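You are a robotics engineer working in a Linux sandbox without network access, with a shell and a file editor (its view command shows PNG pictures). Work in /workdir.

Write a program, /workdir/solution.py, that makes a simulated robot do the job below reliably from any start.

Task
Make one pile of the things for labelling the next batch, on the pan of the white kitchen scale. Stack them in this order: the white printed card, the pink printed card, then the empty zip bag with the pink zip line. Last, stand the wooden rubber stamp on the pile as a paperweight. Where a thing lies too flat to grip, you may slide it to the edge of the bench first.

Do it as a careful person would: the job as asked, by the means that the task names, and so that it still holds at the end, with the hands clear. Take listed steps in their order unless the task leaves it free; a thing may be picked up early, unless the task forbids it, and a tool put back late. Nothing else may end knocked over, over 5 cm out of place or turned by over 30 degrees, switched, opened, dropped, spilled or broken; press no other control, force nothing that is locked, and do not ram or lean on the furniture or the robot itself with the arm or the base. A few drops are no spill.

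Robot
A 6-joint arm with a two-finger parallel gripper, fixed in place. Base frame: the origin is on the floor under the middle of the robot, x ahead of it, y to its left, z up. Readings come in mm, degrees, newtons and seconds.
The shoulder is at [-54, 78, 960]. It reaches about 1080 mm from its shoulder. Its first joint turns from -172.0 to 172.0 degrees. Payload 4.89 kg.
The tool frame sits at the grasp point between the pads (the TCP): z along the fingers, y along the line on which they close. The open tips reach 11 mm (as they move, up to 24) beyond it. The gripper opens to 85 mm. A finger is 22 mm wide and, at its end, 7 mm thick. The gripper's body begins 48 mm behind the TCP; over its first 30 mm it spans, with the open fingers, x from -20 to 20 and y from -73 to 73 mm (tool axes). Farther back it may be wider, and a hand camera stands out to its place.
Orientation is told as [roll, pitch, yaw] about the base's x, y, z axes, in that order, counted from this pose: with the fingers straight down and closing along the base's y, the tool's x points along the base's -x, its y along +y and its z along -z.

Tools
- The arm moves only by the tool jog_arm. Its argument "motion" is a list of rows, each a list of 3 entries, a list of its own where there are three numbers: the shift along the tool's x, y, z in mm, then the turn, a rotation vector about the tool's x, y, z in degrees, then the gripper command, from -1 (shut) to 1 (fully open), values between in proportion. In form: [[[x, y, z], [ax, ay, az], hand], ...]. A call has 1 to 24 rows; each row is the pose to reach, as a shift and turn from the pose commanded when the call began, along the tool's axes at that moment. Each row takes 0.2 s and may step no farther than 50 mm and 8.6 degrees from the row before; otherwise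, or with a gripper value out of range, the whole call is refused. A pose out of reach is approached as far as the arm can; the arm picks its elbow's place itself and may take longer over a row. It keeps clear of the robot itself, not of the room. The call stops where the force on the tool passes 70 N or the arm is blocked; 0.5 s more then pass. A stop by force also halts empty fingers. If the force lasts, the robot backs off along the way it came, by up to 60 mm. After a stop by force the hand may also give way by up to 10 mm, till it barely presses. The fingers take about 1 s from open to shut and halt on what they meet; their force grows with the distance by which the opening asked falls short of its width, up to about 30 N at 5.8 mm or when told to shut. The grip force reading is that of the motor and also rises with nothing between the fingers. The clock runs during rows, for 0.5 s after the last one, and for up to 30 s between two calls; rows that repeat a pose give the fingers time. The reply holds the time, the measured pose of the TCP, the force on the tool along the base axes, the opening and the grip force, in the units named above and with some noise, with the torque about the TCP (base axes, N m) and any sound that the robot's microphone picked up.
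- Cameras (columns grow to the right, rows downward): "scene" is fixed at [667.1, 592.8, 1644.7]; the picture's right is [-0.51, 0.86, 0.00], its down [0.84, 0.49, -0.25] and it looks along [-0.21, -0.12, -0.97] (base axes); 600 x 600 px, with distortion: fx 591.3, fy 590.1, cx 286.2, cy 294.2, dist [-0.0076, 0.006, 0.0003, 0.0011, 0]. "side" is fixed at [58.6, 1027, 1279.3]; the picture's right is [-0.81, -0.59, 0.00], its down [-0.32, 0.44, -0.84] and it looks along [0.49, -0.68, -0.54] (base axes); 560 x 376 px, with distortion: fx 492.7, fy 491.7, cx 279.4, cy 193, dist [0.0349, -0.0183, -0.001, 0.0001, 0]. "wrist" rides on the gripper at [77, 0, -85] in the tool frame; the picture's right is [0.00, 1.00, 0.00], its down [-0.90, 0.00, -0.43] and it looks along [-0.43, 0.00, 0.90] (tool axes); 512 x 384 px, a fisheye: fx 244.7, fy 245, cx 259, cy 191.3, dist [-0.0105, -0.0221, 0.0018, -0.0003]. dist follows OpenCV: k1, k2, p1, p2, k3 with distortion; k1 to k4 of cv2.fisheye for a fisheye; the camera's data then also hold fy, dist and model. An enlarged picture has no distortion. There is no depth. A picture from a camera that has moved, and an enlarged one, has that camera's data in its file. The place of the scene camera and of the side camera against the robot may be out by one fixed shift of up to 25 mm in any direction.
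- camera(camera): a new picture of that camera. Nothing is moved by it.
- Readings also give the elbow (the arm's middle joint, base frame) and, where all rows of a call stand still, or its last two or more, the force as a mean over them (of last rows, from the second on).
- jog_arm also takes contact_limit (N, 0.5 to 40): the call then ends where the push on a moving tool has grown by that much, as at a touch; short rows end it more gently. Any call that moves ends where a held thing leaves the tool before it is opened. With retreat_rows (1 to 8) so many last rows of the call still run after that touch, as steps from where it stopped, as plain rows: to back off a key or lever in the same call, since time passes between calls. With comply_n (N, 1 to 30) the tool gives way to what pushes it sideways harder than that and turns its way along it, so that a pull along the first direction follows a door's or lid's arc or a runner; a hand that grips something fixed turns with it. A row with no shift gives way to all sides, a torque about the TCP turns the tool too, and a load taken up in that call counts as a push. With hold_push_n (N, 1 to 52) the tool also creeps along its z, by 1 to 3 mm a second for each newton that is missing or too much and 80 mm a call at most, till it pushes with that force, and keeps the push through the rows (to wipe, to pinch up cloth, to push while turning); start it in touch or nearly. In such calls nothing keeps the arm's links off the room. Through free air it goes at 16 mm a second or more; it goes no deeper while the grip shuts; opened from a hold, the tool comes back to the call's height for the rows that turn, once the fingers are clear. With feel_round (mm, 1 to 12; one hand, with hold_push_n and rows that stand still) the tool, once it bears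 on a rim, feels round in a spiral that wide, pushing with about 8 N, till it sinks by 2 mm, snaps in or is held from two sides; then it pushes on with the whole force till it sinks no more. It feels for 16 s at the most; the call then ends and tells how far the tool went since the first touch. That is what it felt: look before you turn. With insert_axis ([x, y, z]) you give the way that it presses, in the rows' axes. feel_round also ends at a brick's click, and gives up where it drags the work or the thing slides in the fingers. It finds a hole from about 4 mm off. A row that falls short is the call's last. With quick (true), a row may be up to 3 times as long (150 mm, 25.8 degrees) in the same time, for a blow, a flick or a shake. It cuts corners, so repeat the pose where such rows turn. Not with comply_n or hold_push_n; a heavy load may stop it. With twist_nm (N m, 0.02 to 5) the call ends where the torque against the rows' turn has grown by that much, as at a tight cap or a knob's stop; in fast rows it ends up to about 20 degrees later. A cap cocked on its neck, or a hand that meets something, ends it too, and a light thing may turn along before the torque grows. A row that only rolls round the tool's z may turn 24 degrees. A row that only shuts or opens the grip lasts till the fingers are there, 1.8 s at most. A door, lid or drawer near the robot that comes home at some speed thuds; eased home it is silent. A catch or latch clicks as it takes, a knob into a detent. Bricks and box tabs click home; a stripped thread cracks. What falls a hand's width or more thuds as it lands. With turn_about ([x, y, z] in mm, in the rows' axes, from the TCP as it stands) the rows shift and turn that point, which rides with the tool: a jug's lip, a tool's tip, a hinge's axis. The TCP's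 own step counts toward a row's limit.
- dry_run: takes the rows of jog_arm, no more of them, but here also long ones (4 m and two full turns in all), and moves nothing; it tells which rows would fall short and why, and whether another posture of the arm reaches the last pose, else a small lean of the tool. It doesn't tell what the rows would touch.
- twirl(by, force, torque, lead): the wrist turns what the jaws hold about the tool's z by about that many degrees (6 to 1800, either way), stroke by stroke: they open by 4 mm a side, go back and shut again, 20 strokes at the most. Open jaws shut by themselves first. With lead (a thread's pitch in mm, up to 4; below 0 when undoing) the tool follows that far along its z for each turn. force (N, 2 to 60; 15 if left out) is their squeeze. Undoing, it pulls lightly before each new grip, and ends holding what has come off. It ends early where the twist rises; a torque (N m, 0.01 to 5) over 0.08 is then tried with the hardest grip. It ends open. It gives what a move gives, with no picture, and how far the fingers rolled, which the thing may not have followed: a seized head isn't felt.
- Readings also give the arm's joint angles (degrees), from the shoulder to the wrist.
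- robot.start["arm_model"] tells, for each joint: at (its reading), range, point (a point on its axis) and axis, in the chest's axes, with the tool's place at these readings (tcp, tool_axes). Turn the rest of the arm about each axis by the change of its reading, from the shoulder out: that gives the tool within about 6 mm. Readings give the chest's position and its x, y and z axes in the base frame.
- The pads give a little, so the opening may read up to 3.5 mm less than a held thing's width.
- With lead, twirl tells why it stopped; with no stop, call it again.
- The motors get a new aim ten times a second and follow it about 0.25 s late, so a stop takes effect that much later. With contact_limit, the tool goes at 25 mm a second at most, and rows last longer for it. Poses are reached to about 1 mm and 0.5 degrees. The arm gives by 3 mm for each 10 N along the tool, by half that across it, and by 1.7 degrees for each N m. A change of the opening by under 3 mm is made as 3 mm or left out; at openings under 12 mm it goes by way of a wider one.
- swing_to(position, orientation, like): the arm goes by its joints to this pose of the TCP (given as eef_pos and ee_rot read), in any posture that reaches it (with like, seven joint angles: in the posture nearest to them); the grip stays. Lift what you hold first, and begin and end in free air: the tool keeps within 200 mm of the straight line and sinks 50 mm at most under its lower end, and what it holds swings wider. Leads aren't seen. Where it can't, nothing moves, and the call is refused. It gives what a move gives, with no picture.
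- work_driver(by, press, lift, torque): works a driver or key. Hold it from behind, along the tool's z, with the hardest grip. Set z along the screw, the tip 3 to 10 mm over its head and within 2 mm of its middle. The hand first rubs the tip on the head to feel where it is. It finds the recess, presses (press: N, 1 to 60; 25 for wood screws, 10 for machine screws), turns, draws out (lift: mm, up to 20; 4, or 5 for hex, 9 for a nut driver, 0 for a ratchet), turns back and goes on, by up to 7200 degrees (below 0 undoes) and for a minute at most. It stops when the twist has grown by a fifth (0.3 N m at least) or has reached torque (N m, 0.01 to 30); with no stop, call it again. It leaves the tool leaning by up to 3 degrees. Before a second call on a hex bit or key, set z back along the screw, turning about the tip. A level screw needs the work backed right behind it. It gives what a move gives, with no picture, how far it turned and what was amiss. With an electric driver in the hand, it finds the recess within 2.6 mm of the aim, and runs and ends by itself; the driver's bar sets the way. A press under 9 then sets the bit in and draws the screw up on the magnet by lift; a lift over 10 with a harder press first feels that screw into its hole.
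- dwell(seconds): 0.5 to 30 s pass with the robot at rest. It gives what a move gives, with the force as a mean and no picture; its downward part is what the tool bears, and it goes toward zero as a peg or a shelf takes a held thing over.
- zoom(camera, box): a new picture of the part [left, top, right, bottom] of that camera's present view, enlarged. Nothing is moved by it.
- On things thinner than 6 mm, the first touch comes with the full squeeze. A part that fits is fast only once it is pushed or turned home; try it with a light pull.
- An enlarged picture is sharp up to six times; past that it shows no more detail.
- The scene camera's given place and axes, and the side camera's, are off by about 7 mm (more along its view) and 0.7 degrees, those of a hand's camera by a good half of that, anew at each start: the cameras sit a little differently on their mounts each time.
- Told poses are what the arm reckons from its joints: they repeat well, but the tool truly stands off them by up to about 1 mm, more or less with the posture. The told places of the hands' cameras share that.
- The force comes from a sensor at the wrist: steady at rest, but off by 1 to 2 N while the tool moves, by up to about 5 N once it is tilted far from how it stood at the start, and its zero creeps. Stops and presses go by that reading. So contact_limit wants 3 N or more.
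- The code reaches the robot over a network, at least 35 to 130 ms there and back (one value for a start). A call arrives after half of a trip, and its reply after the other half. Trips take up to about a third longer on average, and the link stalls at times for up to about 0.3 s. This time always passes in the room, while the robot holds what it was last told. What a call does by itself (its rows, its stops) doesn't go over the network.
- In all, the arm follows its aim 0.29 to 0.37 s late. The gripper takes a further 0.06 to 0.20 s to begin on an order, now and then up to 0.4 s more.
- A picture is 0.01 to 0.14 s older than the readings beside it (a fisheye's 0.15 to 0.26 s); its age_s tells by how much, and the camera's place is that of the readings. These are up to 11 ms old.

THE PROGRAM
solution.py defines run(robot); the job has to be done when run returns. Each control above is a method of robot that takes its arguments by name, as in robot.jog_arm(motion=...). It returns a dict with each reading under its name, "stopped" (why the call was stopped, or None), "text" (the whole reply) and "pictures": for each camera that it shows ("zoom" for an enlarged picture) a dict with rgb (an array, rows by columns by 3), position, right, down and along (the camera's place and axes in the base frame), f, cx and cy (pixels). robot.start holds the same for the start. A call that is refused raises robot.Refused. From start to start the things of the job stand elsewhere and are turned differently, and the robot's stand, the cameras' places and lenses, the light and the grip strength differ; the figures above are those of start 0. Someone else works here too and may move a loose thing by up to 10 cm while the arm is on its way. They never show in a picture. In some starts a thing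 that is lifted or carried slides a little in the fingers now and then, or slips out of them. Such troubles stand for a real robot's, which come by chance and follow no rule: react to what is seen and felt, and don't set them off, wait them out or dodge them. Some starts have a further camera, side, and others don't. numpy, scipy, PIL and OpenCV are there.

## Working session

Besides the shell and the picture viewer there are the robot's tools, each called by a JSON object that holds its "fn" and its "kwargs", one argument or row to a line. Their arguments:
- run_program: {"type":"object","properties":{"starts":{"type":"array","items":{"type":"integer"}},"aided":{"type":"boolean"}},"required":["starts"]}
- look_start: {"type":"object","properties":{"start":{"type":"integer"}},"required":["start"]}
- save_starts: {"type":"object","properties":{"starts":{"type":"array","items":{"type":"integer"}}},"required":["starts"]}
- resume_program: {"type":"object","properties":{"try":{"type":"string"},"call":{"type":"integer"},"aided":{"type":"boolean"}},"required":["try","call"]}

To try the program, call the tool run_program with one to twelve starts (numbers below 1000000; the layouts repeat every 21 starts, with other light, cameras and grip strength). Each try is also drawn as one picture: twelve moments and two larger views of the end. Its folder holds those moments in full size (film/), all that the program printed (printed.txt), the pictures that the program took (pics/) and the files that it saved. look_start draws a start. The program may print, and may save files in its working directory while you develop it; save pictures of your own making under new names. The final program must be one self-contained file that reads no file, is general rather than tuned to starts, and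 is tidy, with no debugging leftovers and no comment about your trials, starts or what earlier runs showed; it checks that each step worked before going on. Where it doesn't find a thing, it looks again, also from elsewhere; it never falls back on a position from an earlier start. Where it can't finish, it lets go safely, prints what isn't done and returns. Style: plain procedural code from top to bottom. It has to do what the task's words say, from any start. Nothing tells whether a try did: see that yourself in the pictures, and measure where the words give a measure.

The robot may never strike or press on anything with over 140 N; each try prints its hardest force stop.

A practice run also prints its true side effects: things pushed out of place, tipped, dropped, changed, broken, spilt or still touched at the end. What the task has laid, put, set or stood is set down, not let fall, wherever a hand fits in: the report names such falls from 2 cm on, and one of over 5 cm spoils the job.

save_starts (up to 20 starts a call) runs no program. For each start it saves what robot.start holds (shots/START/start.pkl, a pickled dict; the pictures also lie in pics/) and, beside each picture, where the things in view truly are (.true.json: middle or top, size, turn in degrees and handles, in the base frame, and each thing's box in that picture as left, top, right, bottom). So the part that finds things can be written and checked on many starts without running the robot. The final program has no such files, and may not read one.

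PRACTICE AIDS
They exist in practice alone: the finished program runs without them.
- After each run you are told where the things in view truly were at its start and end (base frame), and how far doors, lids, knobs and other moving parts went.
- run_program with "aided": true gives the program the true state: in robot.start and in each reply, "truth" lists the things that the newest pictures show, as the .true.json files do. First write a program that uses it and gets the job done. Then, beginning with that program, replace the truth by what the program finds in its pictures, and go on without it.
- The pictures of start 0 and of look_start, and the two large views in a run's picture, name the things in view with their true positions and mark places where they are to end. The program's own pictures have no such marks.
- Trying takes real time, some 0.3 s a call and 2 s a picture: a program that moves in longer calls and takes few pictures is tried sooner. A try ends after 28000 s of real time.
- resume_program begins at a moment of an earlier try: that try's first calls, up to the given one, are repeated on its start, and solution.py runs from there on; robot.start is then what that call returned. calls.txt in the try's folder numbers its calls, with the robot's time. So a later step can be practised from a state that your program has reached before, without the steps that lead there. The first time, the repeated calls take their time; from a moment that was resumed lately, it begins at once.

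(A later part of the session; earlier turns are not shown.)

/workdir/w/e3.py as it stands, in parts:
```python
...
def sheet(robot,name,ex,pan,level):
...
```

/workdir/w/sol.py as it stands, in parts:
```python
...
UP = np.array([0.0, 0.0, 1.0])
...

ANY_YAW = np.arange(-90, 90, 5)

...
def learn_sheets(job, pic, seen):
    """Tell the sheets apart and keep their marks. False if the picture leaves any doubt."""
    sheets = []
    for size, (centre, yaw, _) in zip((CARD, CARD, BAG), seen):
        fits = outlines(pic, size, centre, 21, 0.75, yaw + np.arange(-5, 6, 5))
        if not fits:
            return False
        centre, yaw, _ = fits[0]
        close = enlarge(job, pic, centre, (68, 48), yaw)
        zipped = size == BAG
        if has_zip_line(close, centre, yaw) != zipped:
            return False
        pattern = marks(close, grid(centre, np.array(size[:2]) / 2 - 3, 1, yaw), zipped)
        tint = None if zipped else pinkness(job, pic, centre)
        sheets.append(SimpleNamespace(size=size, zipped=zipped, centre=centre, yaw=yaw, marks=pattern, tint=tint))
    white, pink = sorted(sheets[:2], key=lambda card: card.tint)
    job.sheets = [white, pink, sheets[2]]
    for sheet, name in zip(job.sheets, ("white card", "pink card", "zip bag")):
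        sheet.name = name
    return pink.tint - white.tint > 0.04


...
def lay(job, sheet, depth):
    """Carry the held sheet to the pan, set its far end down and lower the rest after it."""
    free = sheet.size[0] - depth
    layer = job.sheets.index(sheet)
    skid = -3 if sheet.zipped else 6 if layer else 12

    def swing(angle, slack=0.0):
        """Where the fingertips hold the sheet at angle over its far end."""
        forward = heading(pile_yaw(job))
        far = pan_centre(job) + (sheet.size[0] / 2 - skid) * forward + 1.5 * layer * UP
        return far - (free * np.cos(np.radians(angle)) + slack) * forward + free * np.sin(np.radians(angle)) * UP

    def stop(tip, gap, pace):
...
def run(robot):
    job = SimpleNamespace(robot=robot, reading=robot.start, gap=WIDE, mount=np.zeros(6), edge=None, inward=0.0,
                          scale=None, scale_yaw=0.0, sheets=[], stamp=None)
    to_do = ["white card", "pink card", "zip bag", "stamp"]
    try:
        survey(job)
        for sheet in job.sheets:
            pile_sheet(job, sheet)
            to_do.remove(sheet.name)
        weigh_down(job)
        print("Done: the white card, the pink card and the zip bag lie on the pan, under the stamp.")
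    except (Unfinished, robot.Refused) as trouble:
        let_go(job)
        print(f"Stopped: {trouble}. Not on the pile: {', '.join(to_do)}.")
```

```bash
cd /workdir && python3 - <<'EOF'
s=open('w/sol.py').read()
s=s.replace("    layer = job.sheets.index(sheet)\n","")
s=s.replace("6 if layer else 12","6 if sheet.layer else 12").replace("1.5 * layer * UP","1.5 * sheet.layer * UP")
s=s.replace("""    for sheet, name in zip(job.sheets, ("white card", "pink card", "zip bag")):
        sheet.name = name
""","""    for layer, sheet in enumerate(job.sheets):
        sheet.layer, sheet.name = layer, PILE[layer]
""")
s=s.replace("ANY_YAW = np","PILE = (\"white card\", \"pink card\", \"zip bag\", \"stamp\")\nANY_YAW = np")
s=s.replace('to_do = ["white card", "pink card", "zip bag", "stamp"]','to_do = list(PILE)')
open('w/sol.py','w').write(s)
EOF
wc -l w/sol.py; cat w/sol.py w/dev.py > solution.py; cut -c1-200 runs/013_start15/log.txt | head -90
```

```text
864 w/sol.py
   #1 t1.2 p [391.6, 285.0, 1025.5] r [0.0, 0.0, 0.0] F [-0.3, 0.3, 0.0] o 85.1 0.1 2   
   #2 camera {'camera': 'scene'}
  outlines = [[[488.2, 614.3, 720.0], 3.53, 0.98], [[487.7, 512.5, 720.0], -0.4, 0.98], [[508.8, 740.9, 720.0], 1.55, 0.73]] (0.2s)
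   #3 t4.3 p [571.5, 622.3, 1024.6] r [-0.1, 0.1, 0.0] F [0.0, 0.5, 0.0] o 85.1 0.0 10   
   #4 camera {'camera': 'wrist'}
  outlines = [[[487.2, 606.0, 721.0], 3.76, 0.95], [[487.1, 504.6, 721.0], 0.01, 0.94]] (0.1s)
  outlines = [[[507.7, 727.5, 721.0], 1.86, 0.93]] (0.1s)
   #5 t8.0 p [494.7, 580.9, 889.8] r [0.0, 0.0, -90.0] F [-0.2, 0.7, 0.0] o 85.1 0.1 13   
   #6 camera {'camera': 'wrist'}
   #7 t11.4 p [540.7, 613.0, 869.9] r [0.0, 0.2, 0.0] F [0.2, 0.1, 0.0] o 85.1 0.0 12   
   #8 camera {'camera': 'wrist'}
  outlines = [[[487.2, 606.0, 721.0], 3.79, 0.95]] (0.0s)
  outlines = [[[486.0, 610.8, 721.0], 3.83, 0.98]] (0.0s)
  outlines = [[[489.1, 605.7, 721.0], 3.89, 0.98]] (0.0s)
  outlines = [[[487.1, 504.6, 721.0], 0.02, 0.94]] (0.0s)
  outlines = [[[485.5, 508.5, 721.0], -0.02, 0.86]] (0.0s)
  outlines = [[[489.1, 503.2, 721.0], -0.06, 0.97]] (0.0s)
  outlines = [[[507.7, 727.5, 721.0], 1.78, 0.93]] (0.0s)
  outlines = [] (0.0s)
  outlines = [[[509.6, 728.4, 721.0], 1.81, 0.96]] (0.0s)
  calibrate = True (0.3s)
    mount [4.33, -2.46, 5.25, -0.38, -0.03, -0.15]
  outlines = [[[490.2, 609.9, 721.0], 3.97, 0.98]] (0.0s)
   #9 zoom {'camera': 'wrist', 'box': [193, 35, 304, 180]}
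  has_zip_line = False (0.0s)
   #10 zoom {'camera': 'wrist', 'box': [224, 83, 278, 135]}
  pinkness = -0.02 (0.0s)
  outlines = [[[490.4, 509.8, 721.0], 0.04, 0.97]] (0.0s)
   #11 zoom {'camera': 'wrist', 'box': [108, 41, 201, 179]}
  has_zip_line = False (0.0s)
   #12 zoom {'camera': 'wrist', 'box': [128, 88, 175, 140]}
  pinkness = 0.2 (0.0s)
  outlines = [[[509.9, 729.7, 721.0], 2.02, 0.96]] (0.0s)
   #13 zoom {'camera': 'wrist', 'box': [321, 63, 412, 197]}
  has_zip_line = True (0.0s)
  learn_sheets = True (0.2s)
  find_edge = [[365.0, 612.7, 720.0], np.float64(0.0)] (0.2s)
  outlines = [[[753.9, 445.9, 738.0], 0.23, 0.62]] (0.1s)
   #14 t16.0 p [789.9, 445.3, 1026.1] r [0.1, -0.3, 0.0] F [-0.2, 0.8, -0.1] o 85.1 0.0 12   
   #15 camera {'camera': 'wrist'}
  outlines = [[[754.9, 442.7, 738.0], -0.06, 0.94]] (0.1s)
  learn_scale = None (0.3s)
    scale [754.9, 442.7, 738.0] -0.06
  fit_stamp = [[409.1, 277.3, 720.0], 0.71] (0.0s)
  fit_stamp = [[876.2, 1010.2, 720.0], 0.52] (0.0s)
  spot_stamp = [409.1, 277.3, 720.0] (0.1s)
>> sight_sheet ('white card', [490.2, 609.9, 721.0], 3.97)
   #16 t19.7 p [490.3, 555.2, 870.4] r [0.1, -0.3, -90.1] F [0.4, 0.4, 0.4] o 30.8 0.0 13   
   #17 camera {'camera': 'wrist'}
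  outlines = [[[490.1, 610.3, 721.0], 3.85, 0.99], [[489.8, 510.1, 721.0], 0.01, 0.84]] (0.1s)
  spot_sheet ('white card', [490.1, 610.3, 721.0], 3.85) = True (0.1s)
  sight_sheet ('white card', [490.1, 610.3, 721.0], 3.85) = True (0.1s)
  way_to_edge ('white card', [490.1, 610.3, 721.0], 3.85) = [[[392.5, 610.3, 721.0], np.float64(-0.0)]] (0.3s)
>> drag ('white card', [490.1, 610.3, 721.0], 3.85) [[[392.5, 610.3, 721.0], np.float64(-0.0)]]
   #18 t22.2 p [499.7, 612.0, 754.6] r [-0.2, 0.3, -86.1] F [0.3, 0.5, 0.6] o 30.8 0.1 6   
   #19 t23.9 p [499.8, 612.0, 744.8] r [-0.1, 0.3, -86.1] F [-0.2, 0.5, 0.9] o 30.8 0.0 6 {'contact_limit': 3} stopped in row 6: the force on the tool changed by as much as was asked; the commanded po
   #20 camera {'camera': 'wrist'}
   #21 t27.1 p [403.3, 610.5, 744.7] r [0.0, 0.0, -89.9] F [0.6, 0.6, 4.7] o 30.8 0.0 11 {'hold_push_n': 5}  
   #22 t28.2 p [402.9, 609.6, 762.2] r [-0.2, 0.0, -89.9] F [-0.4, 0.1, -0.1] o 30.8 0.0 2   
  drag ('white card', [392.5, 610.3, 721.0], -0.0) = None (0.1s)
>> sight_sheet ('white card', [392.5, 610.3, 721.0], -0.0)
   #23 t30.0 p [391.8, 555.7, 870.1] r [0.4, 0.1, -89.9] F [-0.2, 0.4, 0.0] o 30.8 0.1 5   
   #24 camera {'camera': 'wrist'}
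  outlines = [[[394.8, 607.7, 721.0], -0.02, 0.95], [[490.1, 509.0, 721.0], -0.27, 0.85]] (0.1s)
  spot_sheet ('white card', [394.8, 607.7, 721.0], -0.02) = True (0.1s)
  sight_sheet ('white card', [394.8, 607.7, 721.0], -0.02) = True (0.1s)
>> scoop ('white card', [394.8, 607.7, 721.0], -0.02)
   #25 t34.2 p [342.4, 607.1, 728.3] r [67.6, 0.1, -90.0] F [-0.3, 1.0, -2.8] o 50.8 0.0 16   
   #26 t35.3 p [351.5, 607.8, 728.4] r [67.6, 0.1, -90.0] F [0.0, 1.2, -2.8] o 50.8 0.1 2 {'contact_limit': 4}  
   #27 t37.3 p [351.8, 607.8, 751.7] r [68.1, -0.1, -90.0] F [-0.1, 1.2, -2.7] o 50.8 0.1 6   
   #28 t39.7 p [351.8, 607.7, 751.7] r [68.1, -0.1, -90.0] F [0.1, 1.0, -2.3] o 1.6 42.7 3   
  scoop ('white card', [394.8, 607.7, 721.0], -0.02) = 32.32 (0.0s)
>> lay ('white card', [394.8, 607.7, 721.0], -0.02) 32.32
   #29 t45.3 p [751.9, 441.4, 855.6] r [44.2, 0.0, -90.0] F [-0.3, 0.5, -2.2] o 1.6 42.8 24   
   #30 camera {'camera': 'wrist'}
  outlines = [[[755.3, 444.6, 738.0], 0.29, 0.83]] (0.1s)
  track_scale = True (0.1s)
    scale [755.3, 444.6, 738.0] 0.29
   #31 t47.8 p [729.4, 445.1, 808.3] r [44.2, -0.1, -90.0] F [0.0, 1.0, -2.1] o 1.6 43.4 8   
   #32 t52.2 p [683.9, 444.0, 822.1] r [43.7, 0.1, -89.6] F [-0.2, 0.9, -2.2] o 60.5 0.0 18   
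  lay ('white card', [773.3, 444.6, 739.0], 0.29) = True (0.1s)
>> sight_sheet ('white card', [773.3, 444.6, 739.0], 0.29)
   #33 t54.4 p [774.0, 389.5, 870.3] r [-0.1, -0.2, -89.9] F [-0.5, 0.1, 0.4] o 85.1 0.1 7   
   #34 camera {'camera': 'wrist'}
  outlines = [[[755.6, 444.9, 738.0], -0.05, 0.96]] (0.1s)
  track_scale = True (0.1s)
    scale [755.6, 444.9, 738.0] -0.05
  outlines = [] (0.0s)
   #35 zoom {'camera': 'wrist', 'box': [134, 0, 376, 216]}
  marked_places ('white card', [773.3, 444.6, 739.0], 0.29) = [[[773.3, 444.6, 739.0], 0.0, 0.99], [[730.3, 503.6, 739.0], -180.0, 0.85]] (0.5s)
```

{"fn": "run_program", "kwargs": {
  "starts": [17,18],
  "aided": true
}}

```text
start 17: the program ran to its end; ended at 176 s after 111 calls; force stops 0; side effects: none; picture: runs/014_start17/film.png
truly, at the start (base frame, mm): spare white card middle [490.0, 560.0, 722.0], its own corners [[429.0, 518.0, 720.0], [556.0, 527.0, 720.0], [551.0, 602.0, 720.0], [424.0, 593.0, 720.0]], 100% lying open; kitchen scale pan top [773.0, 395.0, 738.0], turned -90.0 degrees; batch card middle [490.0, 460.0, 722.0], its own corners [[427.0, 422.0, 720.0], [553.0, 422.0, 720.0], [553.0, 498.0, 720.0], [427.0, 498.0, 720.0]], 100% lying open; large zip bag middle [508.0, 680.0, 721.0], its own corners [[574.0, 640.0, 721.0], [571.0, 725.0, 721.0], [446.0, 720.0, 720.0], [449.0, 635.0, 720.0]], 100% lying open; rubber stamp middle [441.0, 279.0, 759.0], turned -34.0 degrees; mixed cracker bag middle [663.0, 21.0, 886.0], turned -76.0 degrees; mixed cracker bag middle [682.0, 88.0, 908.0], turned -110.0 degrees; mixed cracker bag middle [722.0, -3.0, 918.0], turned 154.0 degrees; mixed cracker bag middle [720.0, 29.0, 908.0], turned -90.0 degrees; mixed cracker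 bag middle [692.0, 57.0, 860.0], turned -78.0 degrees; mixed cracker bag middle [709.0, -40.0, 873.0], turned -40.0 degrees; mixed cracker bag middle [674.0, 81.0, 851.0], turned -123.0 degrees; mixed cracker bag middle [729.0, 34.0, 889.0], turned 152.0 degrees; mixed cracker bag middle [674.0, 8.0, 821.0], turned -83.0 degrees; mixed cracker bag middle [724.0, 87.0, 914.0], turned -171.0 degrees; mixed cracker bag middle [771.0, 8.0, 907.0], turned 4.0 degrees
truly, at the end (base frame, mm): spare white card middle [778.0, 395.0, 739.0], its own corners [[714.0, 356.0, 739.0], [841.0, 357.0, 738.0], [841.0, 433.0, 738.0], [714.0, 432.0, 738.0]], 100% lying open; kitchen scale pan top [773.0, 395.0, 738.0], turned -90.0 degrees; batch card middle [774.0, 396.0, 739.0], its own corners [[711.0, 357.0, 739.0], [838.0, 359.0, 739.0], [837.0, 435.0, 739.0], [710.0, 433.0, 739.0]], 100% lying open; large zip bag middle [769.0, 396.0, 740.0], its own corners [[834.0, 354.0, 740.0], [834.0, 439.0, 741.0], [709.0, 438.0, 740.0], [709.0, 353.0, 740.0]], 100% lying open; rubber stamp middle [772.0, 395.0, 779.0], turned -33.0 degrees; kitchen scale middle [755.0, 395.0, 729.0], turned -90.0 degrees; kitchen scale tare button middle [669.0, 340.0, 739.0], slid to -0.0 (shut 0.0, open 2.0); spoon middle [755.0, 520.0, 729.0], turned 178.0 degrees; mixed cracker bag middle [750.0, 132.0, 887.0], turned -167.0 degrees; mixed cracker bag middle [729.0, 124.0, 827.0], turned -142.0 degrees; mixed cracker bag middle [821.0, 119.0, 890.0], turned 145.0 degrees; small yellow bowl middle [965.0, 375.0, 744.0], turned 0.0 degrees; mixed cracker bag middle [794.0, 120.0, 820.0], turned 154.0 degrees; mixed cracker bag middle [724.0, 87.0, 914.0], turned -171.0 degrees; mixed cracker bag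 middle [682.0, 88.0, 908.0], turned -110.0 degrees; mixed cracker bag middle [786.0, 91.0, 891.0], turned 18.0 degrees
truly, parts that move: sealer arm turns from -22 (shut) to 0 (open) degrees: -22 at the start, -22 to -22 on the way, -22 at the end; sealer timer dial turns from -120 (shut) to 120 (open) degrees: -85.7 at the start, -85.7 to -85.7 on the way, -85.7 at the end; kitchen scale tare button slides from 0 (shut) to 2 (open) mm: -0 at the start, -0 to -0 on the way, -0 at the end
Done: the white card, the pink card and the zip bag lie on the pan, under the stamp.

start 18: the program ran to its end; ended at 185 s after 113 calls; force stops 0; side effects: none; picture: runs/014_start18/film.png
truly, at the start (base frame, mm): spare white card middle [440.0, 610.0, 722.0], its own corners [[379.0, 568.0, 720.0], [506.0, 577.0, 720.0], [501.0, 652.0, 720.0], [374.0, 643.0, 720.0]], 100% lying open; kitchen scale pan top [723.0, 445.0, 738.0], turned -90.0 degrees; batch card middle [440.0, 510.0, 722.0], its own corners [[377.0, 472.0, 720.0], [503.0, 472.0, 720.0], [503.0, 548.0, 720.0], [377.0, 548.0, 720.0]], 100% lying open; large zip bag middle [458.0, 730.0, 721.0], its own corners [[524.0, 690.0, 721.0], [521.0, 775.0, 721.0], [396.0, 770.0, 720.0], [399.0, 685.0, 720.0]], 100% lying open; rubber stamp middle [375.0, 377.0, 759.0], turned 119.0 degrees; mixed cracker bag middle [613.0, 71.0, 886.0], turned -76.0 degrees; mixed cracker bag middle [672.0, 47.0, 918.0], turned 154.0 degrees; mixed cracker bag middle [670.0, 79.0, 908.0], turned -90.0 degrees; mixed cracker bag middle [659.0, 10.0, 873.0], turned -40.0 degrees; mixed cracker bag middle [632.0, 138.0, 908.0], turned -110.0 degrees; mixed cracker bag middle [642.0, 107.0, 860.0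], turned -78.0 degrees; mixed cracker bag middle [624.0, 58.0, 821.0], turned -83.0 degrees; mixed cracker bag middle [624.0, 131.0, 851.0], turned -123.0 degrees; mixed cracker bag middle [679.0, 84.0, 889.0], turned 152.0 degrees; mixed cracker bag middle [700.0, 61.0, 868.0], turned -112.0 degrees; mixed cracker bag middle [674.0, 137.0, 914.0], turned -171.0 degrees
truly, at the end (base frame, mm): spare white card middle [725.0, 444.0, 739.0], its own corners [[662.0, 405.0, 738.0], [789.0, 406.0, 738.0], [789.0, 482.0, 738.0], [662.0, 481.0, 738.0]], 100% lying open; kitchen scale pan top [723.0, 445.0, 738.0], turned -90.0 degrees; batch card middle [725.0, 446.0, 739.0], its own corners [[661.0, 408.0, 739.0], [788.0, 408.0, 739.0], [788.0, 483.0, 739.0], [661.0, 484.0, 739.0]], 100% lying open; large zip bag middle [719.0, 443.0, 740.0], its own corners [[783.0, 399.0, 739.0], [785.0, 484.0, 740.0], [660.0, 487.0, 740.0], [658.0, 403.0, 740.0]], 100% lying open; rubber stamp middle [724.0, 446.0, 779.0], turned 117.0 degrees; kitchen scale middle [705.0, 445.0, 729.0], turned -90.0 degrees; kitchen scale tare button middle [619.0, 390.0, 739.0], slid to -0.0 (shut 0.0, open 2.0); spoon middle [705.0, 570.0, 729.0], turned 178.0 degrees; mixed cracker bag middle [700.0, 182.0, 887.0], turned -167.0 degrees; mixed cracker bag middle [679.0, 174.0, 827.0], turned -142.0 degrees; mixed cracker bag middle [771.0, 169.0, 890.0], turned 145.0 degrees; small yellow bowl middle [915.0, 425.0, 744.0], turned 0.0 degrees; mixed cracker bag middle [744.0, 170.0, 820.0], turned 154.0 degrees; mixed cracker bag middle [674.0, 137.0, 914.0], turned -171.0 degrees; mixed cracker bag middle [632.0, 138.0, 908.0], turned -110.0 degrees; mixed cracker bag middle [736.0, 141.0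, 891.0], turned 18.0 degrees
truly, parts that move: sealer arm turns from -22 (shut) to 0 (open) degrees: -22 at the start, -22 to -22 on the way, -22 at the end; sealer timer dial turns from -120 (shut) to 120 (open) degrees: -85.7 at the start, -85.7 to -85.7 on the way, -85.7 at the end; kitchen scale tare button slides from 0 (shut) to 2 (open) mm: -0 at the start, -0 to -0 on the way, -0 at the end
EVENT search_sheet [('pink card', [723.2, 445.6, 739.0], 0.0)]
STOP stopped in row 6: the held thing left the tool; the commanded pose is now the measured one
EVENT let_go []
Done: the white card, the pink card and the zip bag lie on the pan, under the stamp.
```

```bash
cd /workdir; cat runs/014_start18/log.txt | cut -c1-220 | head -200
```

```text
   #1 t1.1 p [486.1, 7.4, 1025.5] r [-0.1, -0.1, 0.0] F [0.3, 0.1, 0.1] o 85.2 0.0 2   
   #2 camera {'camera': 'scene'}
  outlines = [[[466.6, 600.6, 720.0], 3.56, 0.96], [[465.7, 499.8, 720.0], -0.33, 0.96], [[487.5, 726.0, 720.0], 1.81, 0.72]] (0.3s)
   #3 t5.4 p [549.8, 608.6, 1025.1] r [-0.1, 0.0, 0.0] F [0.5, -0.2, 0.8] o 85.2 0.1 15   
   #4 camera {'camera': 'wrist'}
  outlines = [[[444.9, 613.4, 721.0], 4.15, 0.95], [[445.5, 515.0, 721.0], 0.1, 0.95]] (0.1s)
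  outlines = [[[464.1, 731.5, 721.0], 2.2, 0.94]] (0.1s)
   #5 t9.1 p [451.6, 588.0, 889.7] r [-0.1, 0.0, -90.1] F [0.8, 0.7, 0.7] o 85.2 0.1 13   
   #6 camera {'camera': 'wrist'}
   #7 t12.6 p [499.2, 620.8, 869.5] r [0.2, -0.1, 0.2] F [-0.1, 0.8, 0.8] o 85.2 0.1 13   
   #8 camera {'camera': 'wrist'}
  outlines = [[[444.9, 613.5, 721.0], 4.14, 0.95]] (0.0s)
  outlines = [[[445.5, 607.4, 721.0], 4.26, 0.96]] (0.0s)
  outlines = [[[442.8, 614.7, 721.0], 4.14, 0.98]] (0.0s)
  outlines = [[[445.5, 515.0, 721.0], 0.11, 0.95]] (0.0s)
  outlines = [[[445.7, 509.1, 721.0], 0.46, 0.87]] (0.0s)
  outlines = [[[443.2, 517.0, 721.0], 0.16, 0.95]] (0.0s)
  outlines = [[[464.0, 731.5, 721.0], 2.18, 0.94]] (0.0s)
  outlines = [] (0.0s)
  outlines = [[[461.6, 731.6, 721.0], 2.33, 0.97]] (0.0s)
  calibrate = True (0.3s)
    mount [-5.95, 1.4, -5.15, 0.49, 0.14, 0.31]
  outlines = [[[440.2, 609.6, 721.0], 3.89, 0.99]] (0.0s)
   #9 zoom {'camera': 'wrist', 'box': [196, 33, 303, 173]}
  has_zip_line = False (0.0s)
   #10 zoom {'camera': 'wrist', 'box': [226, 79, 278, 129]}
  pinkness = 0.0 (0.0s)
  outlines = [[[440.1, 510.0, 721.0], -0.14, 0.97]] (0.0s)
   #11 zoom {'camera': 'wrist', 'box': [113, 38, 204, 173]}
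  has_zip_line = False (0.0s)
   #12 zoom {'camera': 'wrist', 'box': [133, 83, 179, 134]}
  pinkness = 0.2 (0.0s)
  outlines = [[[459.9, 729.2, 721.0], 2.01, 0.97]] (0.0s)
   #13 zoom {'camera': 'wrist', 'box': [320, 59, 406, 189]}
  has_zip_line = True (0.0s)
  learn_sheets = True (0.2s)
  find_edge = [[316.5, 620.0, 720.0], np.float64(0.0)] (0.2s)
  outlines = [[[703.5, 445.6, 738.0], 0.0, 0.7]] (0.2s)
   #14 t17.2 p [739.7, 444.8, 1026.0] r [-0.1, 0.2, 0.0] F [-0.3, 0.5, 0.4] o 85.2 0.1 12   
   #15 camera {'camera': 'wrist'}
  outlines = [[[705.4, 442.4, 738.0], -0.13, 0.94]] (0.1s)
  learn_scale = None (0.3s)
    scale [705.4, 442.4, 738.0] -0.13
  fit_stamp = [[357.3, 1092.8, 720.0], 0.5] (0.0s)
  fit_stamp = [[375.0, 377.5, 720.0], 0.85] (0.0s)
  fit_stamp = [[707.0, 818.7, 720.0], 0.27] (0.0s)
  fit_stamp = [[821.2, 1014.7, 720.0], 0.47] (0.0s)
  fit_stamp = [[897.4, 429.7, 720.0], 0.19] (0.0s)
  spot_stamp = [375.0, 377.5, 720.0] (0.2s)
>> sight_sheet ('white card', [440.2, 609.6, 721.0], 3.89)
   #16 t21.1 p [440.6, 555.3, 869.0] r [0.2, 0.0, -90.1] F [0.5, 0.4, 1.1] o 29.6 0.0 13   
   #17 camera {'camera': 'wrist'}
  outlines = [[[439.9, 610.6, 721.0], 4.08, 0.99], [[439.8, 510.4, 721.0], -0.11, 0.82]] (0.1s)
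  spot_sheet ('white card', [439.9, 610.6, 721.0], 4.08) = True (0.1s)
  sight_sheet ('white card', [439.9, 610.6, 721.0], 4.08) = True (0.1s)
  way_to_edge ('white card', [439.9, 610.6, 721.0], 4.08) = [[[439.9, 610.6, 721.0], np.float64(-0.0)], [[344.0, 610.6, 721.0], np.float64(-0.0)]] (0.3s)
>> drag ('white card', [439.9, 610.6, 721.0], 4.08) [[[439.9, 610.6, 721.0], np.float64(-0.0)], [[344.0, 610.6, 721.0], np.float64(-0.0)]]
   #18 t23.5 p [449.9, 611.5, 755.0] r [0.1, -0.2, -86.0] F [0.2, 0.8, 1.1] o 29.6 0.1 6   
   #19 t25.2 p [450.3, 611.9, 745.0] r [0.0, -0.2, -86.0] F [0.0, 1.0, 1.2] o 29.6 0.0 6 {'contact_limit': 3} stopped in row 5: the force on the tool changed by as much as was asked; the commanded pos 
   #20 camera {'camera': 'wrist'}
   #21 t28.4 p [354.7, 609.7, 744.6] r [0.1, 0.3, -90.1] F [2.2, 1.0, 4.8] o 30.0 0.2 12 {'hold_push_n': 5}  
        * true spare white card [440.0, 610.0, 721.0] -> [345.0, 609.0, 720.0]   1.0 721.0
   #22 t29.6 p [353.6, 609.7, 762.8] r [0.1, 0.3, -90.0] F [0.0, 0.9, 0.5] o 29.6 0.1 2   
  drag ('white card', [344.0, 610.6, 721.0], -0.0) = None (0.0s)
>> sight_sheet ('white card', [344.0, 610.6, 721.0], -0.0)
   #23 t31.3 p [344.2, 555.9, 870.0] r [0.1, 0.1, -90.0] F [-0.3, 1.1, 0.9] o 29.6 0.0 5   
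   #24 camera {'camera': 'wrist'}
  outlines = [[[344.5, 608.0, 721.0], -0.29, 0.93], [[439.7, 509.2, 721.0], -0.22, 0.86]] (0.1s)
  spot_sheet ('white card', [344.5, 608.0, 721.0], -0.29) = True (0.1s)
  sight_sheet ('white card', [344.5, 608.0, 721.0], -0.29) = True (0.1s)
>> scoop ('white card', [344.5, 608.0, 721.0], -0.29)
   #25 t35.4 p [294.1, 608.1, 728.4] r [67.7, -0.1, -90.0] F [-1.2, 2.1, 0.6] o 49.6 0.0 16   
   #26 t36.6 p [303.5, 607.8, 728.1] r [67.7, -0.1, -90.0] F [-0.8, 2.6, 1.1] o 49.6 0.1 2 {'contact_limit': 4}  
   #27 t38.5 p [303.4, 608.9, 751.8] r [68.1, -0.2, -90.0] F [-0.3, 2.6, 0.7] o 49.6 0.1 6   
        * true spare white card [344.0, 609.0, 720.0] -> [344.0, 609.0, 729.0]   1.0 735.0
   #28 t40.6 p [303.4, 609.0, 751.5] r [68.2, -0.2, -90.0] F [-0.1, 2.0, 0.8] o 1.6 20.8 3   
        * true spare white card [344.0, 609.0, 729.0] -> [352.0, 609.0, 735.0]   1.0 756.0
  scoop ('white card', [344.5, 608.0, 721.0], -0.29) = 34.61 (0.0s)
>> lay ('white card', [344.5, 608.0, 721.0], -0.29) 34.61
   #29 t46.2 p [704.5, 442.2, 851.8] r [43.9, 0.0, -90.0] F [0.1, 1.9, 1.2] o 1.6 21.1 24   
        * true spare white card [352.0, 609.0, 735.0] -> [738.0, 442.0, 813.0]   0.71 861.0
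   #30 camera {'camera': 'wrist'}
  outlines = [[[707.2, 443.8, 738.0], -0.04, 0.81]] (0.1s)
  track_scale = True (0.1s)
    scale [707.2, 443.8, 738.0] -0.04
   #31 t48.9 p [683.3, 444.2, 806.9] r [44.0, 0.0, -90.1] F [0.2, 1.3, 1.1] o 1.6 20.8 8   
        * true spare white card [738.0, 442.0, 813.0] -> [722.0, 444.0, 774.0]   0.84 815.0
   #32 t53.2 p [638.4, 444.1, 820.8] r [43.9, -0.1, -90.1] F [-0.4, 1.5, 0.3] o 60.0 0.1 18   
        * true spare white card [722.0, 444.0, 774.0] -> [724.0, 444.0, 740.0]   1.0 741.0
  lay ('white card', [725.2, 443.8, 739.0], -0.04) = True (0.1s)
>> sight_sheet ('white card', [725.2, 443.8, 739.0], -0.04)
   #33 t55.4 p [724.7, 388.8, 870.9] r [0.1, 0.5, -89.9] F [-0.2, 0.8, -0.2] o 84.8 0.1 7   
   #34 camera {'camera': 'wrist'}
  outlines = [[[705.5, 445.0, 738.0], -0.05, 0.98]] (0.1s)
  track_scale = True (0.1s)
    scale [705.5, 445.0, 738.0] -0.05
  outlines = [] (0.0s)
   #35 zoom {'camera': 'wrist', 'box': [148, 0, 378, 216]}
  marked_places ('white card', [725.2, 443.8, 739.0], -0.04) = [[[724.2, 442.8, 739.0], 0.0, 0.99], [[682.2, 501.8, 739.0], -180.0, 0.84]] (0.6s)
   #36 zoom {'camera': 'wrist', 'box': [236, 84, 291, 138]}
  pinkness = -0.03 (0.0s)
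  is_sheet ('white card', [725.2, 443.8, 739.0], -0.04) = True (0.0s)
  spot_sheet ('white card', [724.2, 442.8, 739.0], 0.0) = True (0.6s)
  sight_sheet ('white card', [724.2, 442.8, 739.0], 0.0) = True (0.7s)
>> sight_sheet ('pink card', [440.1, 510.0, 721.0], -0.14)
   #37 t58.9 p [440.0, 454.8, 869.6] r [-0.2, -0.2, -89.9] F [0.5, 0.2, 0.9] o 30.4 0.0 7   
   #38 camera {'camera': 'wrist'}
  outlines = [[[440.4, 509.9, 721.0], -0.03, 0.99]] (0.1s)
  spot_sheet ('pink card', [440.4, 509.9, 721.0], -0.03) = True (0.1s)
  sight_sheet ('pink card', [440.4, 509.9, 721.0], -0.03) = True (0.1s)
  way_to_edge ('pink card', [440.4, 509.9, 721.0], -0.03) = [[[344.0, 509.9, 721.0], np.float64(-0.0)]] (0.3s)
>> drag ('pink card', [440.4, 509.9, 721.0], -0.03) [[[344.0, 509.9, 721.0], np.float64(-0.0)]]
   #39 t61.3 p [451.3, 510.1, 754.5] r [0.2, 0.0, -90.0] F [0.1, 0.9, 0.6] o 30.4 0.1 6   
   #40 t62.9 p [451.7, 509.9, 744.8] r [0.2, 0.0, -90.0] F [0.1, 0.5, 0.9] o 30.4 0.0 6 {'contact_limit': 3} stopped in row 5: the force on the tool changed by as much as was asked; the commanded pos 
   #41 camera {'camera': 'wrist'}
   #42 t66.0 p [353.8, 510.1, 744.7] r [0.3, 0.1, -90.0] F [2.6, 0.0, 5.5] o 30.8 0.6 11 {'hold_push_n': 5}  
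        * true batch card [440.0, 510.0, 721.0] -> [343.0, 510.0, 720.0]   1.0 721.0
   #43 t67.2 p [353.0, 509.6, 762.7] r [0.2, 0.1, -90.0] F [0.0, 0.4, -0.2] o 30.4 0.1 2   
  drag ('pink card', [344.0, 509.9, 721.0], -0.0) = None (0.0s)
>> sight_sheet ('pink card', [344.0, 509.9, 721.0], -0.0)
   #44 t68.9 p [344.6, 455.3, 870.3] r [-0.2, 0.0, -90.0] F [0.7, 1.0, 0.3] o 30.4 0.0 5   
   #45 camera {'camera': 'wrist'}
  outlines = [[[342.6, 508.5, 721.0], -0.05, 0.94]] (0.1s)
  spot_sheet ('pink card', [342.6, 508.5, 721.0], -0.05) = True (0.1s)
  sight_sheet ('pink card', [342.6, 508.5, 721.0], -0.05) = True (0.1s)
>> scoop ('pink card', [342.6, 508.5, 721.0], -0.05)
   #46 t73.0 p [294.8, 508.5, 728.1] r [67.6, -0.3, -90.3] F [-0.9, 2.3, 1.4] o 50.4 0.1 16   
   #47 t74.2 p [303.3, 508.8, 728.1] r [67.7, -0.3, -90.3] F [-1.2, 2.3, 1.1] o 50.4 0.0 2 {'contact_limit': 4}  
   #48 t76.1 p [303.2, 508.6, 751.8] r [68.3, 0.0, -89.8] F [-0.9, 2.4, 1.2] o 50.4 0.1 6   
        * true batch card [343.0, 510.0, 720.0] -> [343.0, 510.0, 729.0]   1.0 735.0
   #49 t78.2 p [303.2, 508.5, 751.7] r [68.3, 0.0, -89.8] F [-1.0, 2.1, 0.8] o 1.6 20.7 3   
        * true batch card [343.0, 510.0, 729.0] -> [351.0, 510.0, 736.0]   1.0 756.0
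  scoop ('pink card', [342.6, 508.5, 721.0], -0.05) = 36.28 (0.0s)
>> lay ('pink card', [342.6, 508.5, 721.0], -0.05) 36.28
   #50 t83.6 p [711.1, 443.9, 853.3] r [44.0, 0.1, -89.9] F [-0.3, 1.5, 0.9] o 1.6 20.9 23   
        * true batch card [351.0, 510.0, 736.0] -> [744.0, 445.0, 815.0]   0.67 863.0
   #51 camera {'camera': 'wrist'}
  outlines = [[[706.7, 444.3, 738.0], 0.09, 0.76]] (0.1s)
  track_scale = True (0.1s)
    scale [706.7, 444.3, 738.0] 0.09
   #52 t86.1 p [690.8, 444.8, 807.1] r [44.1, 0.1, -90.0] F [-0.1, 1.5, 1.6] o 1.6 21.3 8   
        * true batch card [744.0, 445.0, 815.0] -> [729.0, 446.0, 774.0]   0.84 816.0
   #53 t90.5 p [644.2, 444.4, 822.0] r [44.0, 0.1, -90.0] F [-0.4, 1.6, 0.9] o 60.4 0.1 18   
        * true batch card [729.0, 446.0, 774.0] -> [725.0, 446.0, 740.0]   1.0 742.0
  lay ('pink card', [724.7, 444.4, 739.0], 0.09) = True (0.1s)
>> sight_sheet ('pink card', [724.7, 444.4, 739.0], 0.09)
   #54 t92.8 p [725.6, 389.3, 870.5] r [-0.4, -0.3, -90.1] F [0.0, 0.7, 0.6] o 85.2 0.1 7   
   #55 camera {'camera': 'wrist'}
  outlines = [[[706.6, 444.3, 738.0], -0.07, 0.98]] (0.1s)
  track_scale = True (0.1s)
    scale [706.6, 444.3, 738.0] -0.07
  outlines = [] (0.0s)
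   #56 zoom {'camera': 'wrist', 'box': [147, 0, 378, 214]}
  marked_places ('pink card', [724.7, 444.4, 739.0], 0.09) = [[[724.7, 444.4, 739.0], 0.0, 0.98], [[682.7, 502.4, 739.0], -180.0, 0.8]] (0.6s)
   #57 zoom {'camera': 'wrist', 'box': [236, 81, 291, 135]}
  pinkness = 0.07 (0.0s)
  is_sheet ('pink card', [724.7, 444.4, 739.0], 0.09) = False (0.0s)
   #58 zoom {'camera': 'wrist', 'box': [189, 20, 244, 75]}
  pinkness = 0.01 (0.0s)
  is_sheet ('pink card', [724.7, 444.4, 739.0], 0.09) = False (0.0s)
  spot_sheet ('pink card', [724.7, 444.4, 739.0], 0.09) = False (0.7s)
  sight_sheet ('pink card', [724.7, 444.4, 739.0], 0.09) = False (0.8s)
>> search_sheet ('pink card', [724.7, 444.4, 739.0], 0.09)
   #59 t98.1 p [770.8, 443.9, 1025.6] r [0.0, -0.1, 0.0] F [-0.4, 0.4, 0.3] o 85.2 0.0 17   
   #60 camera {'camera': 'wrist'}
  outlines = [[[704.9, 444.1, 738.0], -0.1, 0.95]] (0.1s)
  track_scale = True (0.1s)
    scale [704.9, 444.1, 738.0] -0.1
  outlines = [[[653.2, 392.6, 721.0], -0.43, 0.45], [[653.7, 496.1, 721.0], 0.12, 0.45], [[779.1, 466.7, 721.0], -89.79, 0.45], [[753.6, 396.4, 721.0], 0.14, 0.45]] (0.2s)
  outlines = [] (0.0s)
   #61 zoom {'camera': 'wrist', 'box': [159, 0, 300, 132]}
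  marked_places ('pink card', [724.7, 444.4, 739.0], 0.09) = [[[723.2, 445.6, 739.0], 0.0, 0.95]] (0.5s)
   #62 zoom {'camera': 'wrist', 'box': [246, 88, 279, 120]}
  pinkness = 0.25 (0.0s)
  is_sheet ('pink card', [724.7, 444.4, 739.0], 0.09) = True (0.0s)
  spot_sheet ('pink card', [723.2, 445.6, 739.0], 0.0) = True (0.6s)
  search_sheet ('pink card', [723.2, 445.6, 739.0], 0.0) = None (0.8s)
>> sight_sheet ('pink card', [723.2, 445.6, 739.0], 0.0)
   #63 t102.7 p [723.8, 391.2, 870.1] r [0.1, 0.1, -90.0] F [0.1, 1.0, 0.2] o 85.2 0.0 13   
   #64 camera {'camera': 'wrist'}
  outlines = [[[705.3, 444.9, 738.0], -0.07, 0.98]] (0.1s)
  track_scale = True (0.1s)
    scale [705.3, 444.9, 738.0] -0.07
  outlines = [] (0.0s)
   #65 zoom {'camera': 'wrist', 'box': [147, 0, 378, 216]}
  marked_places ('pink card', [723.2, 445.6, 739.0], 0.0) = [[[724.2, 444.6, 739.0], 0.0, 0.98], [[682.2, 502.6, 739.0], -180.0, 0.8]] (0.6s)
   #66 zoom {'camera': 'wrist', 'box': [237, 84, 293, 138]}
  pinkness = 0.19 (0.0s)
  is_sheet ('pink card', [723.2, 445.6, 739.0], 0.0) = True (0.0s)
  spot_sheet ('pink card', [724.2, 444.6, 739.0], 0.0) = True (0.6s)
  sight_sheet ('pink card', [724.2, 444.6, 739.0], 0.0) = True (0.7s)
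>> sight_sheet ('zip bag', [459.9, 729.2, 721.0], 2.01)
   #67 t106.4 p [459.2, 674.3, 869.2] r [0.0, 0.0, -89.8] F [0.1, 0.6, 0.4] o 30.0 0.1 10   
   #68 camera {'camera': 'wrist'}
  outlines = [[[459.4, 730.3, 721.0], 1.89, 0.98]] (0.1s)
  spot_sheet ('zip bag', [459.4, 730.3, 721.0], 1.89) = True (0.1s)
  sight_sheet ('zip bag', [459.4, 730.3, 721.0], 1.89) = True (0.1s)
  way_to_edge ('zip bag', [459.4, 730.3, 721.0], 1.89) = [[[351.0, 730.3, 721.0], np.float64(-0.0)]] (0.3s)
>> drag ('zip bag', [459.4, 730.3, 721.0], 1.89) [[[351.0, 730.3, 721.0], np.float64(-0.0)]]
   #69 t108.8 p [469.9, 730.3, 754.7] r [-0.2, 0.0, -88.3] F [-0.3, 0.6, 0.5] o 30.0 0.0 6   
```

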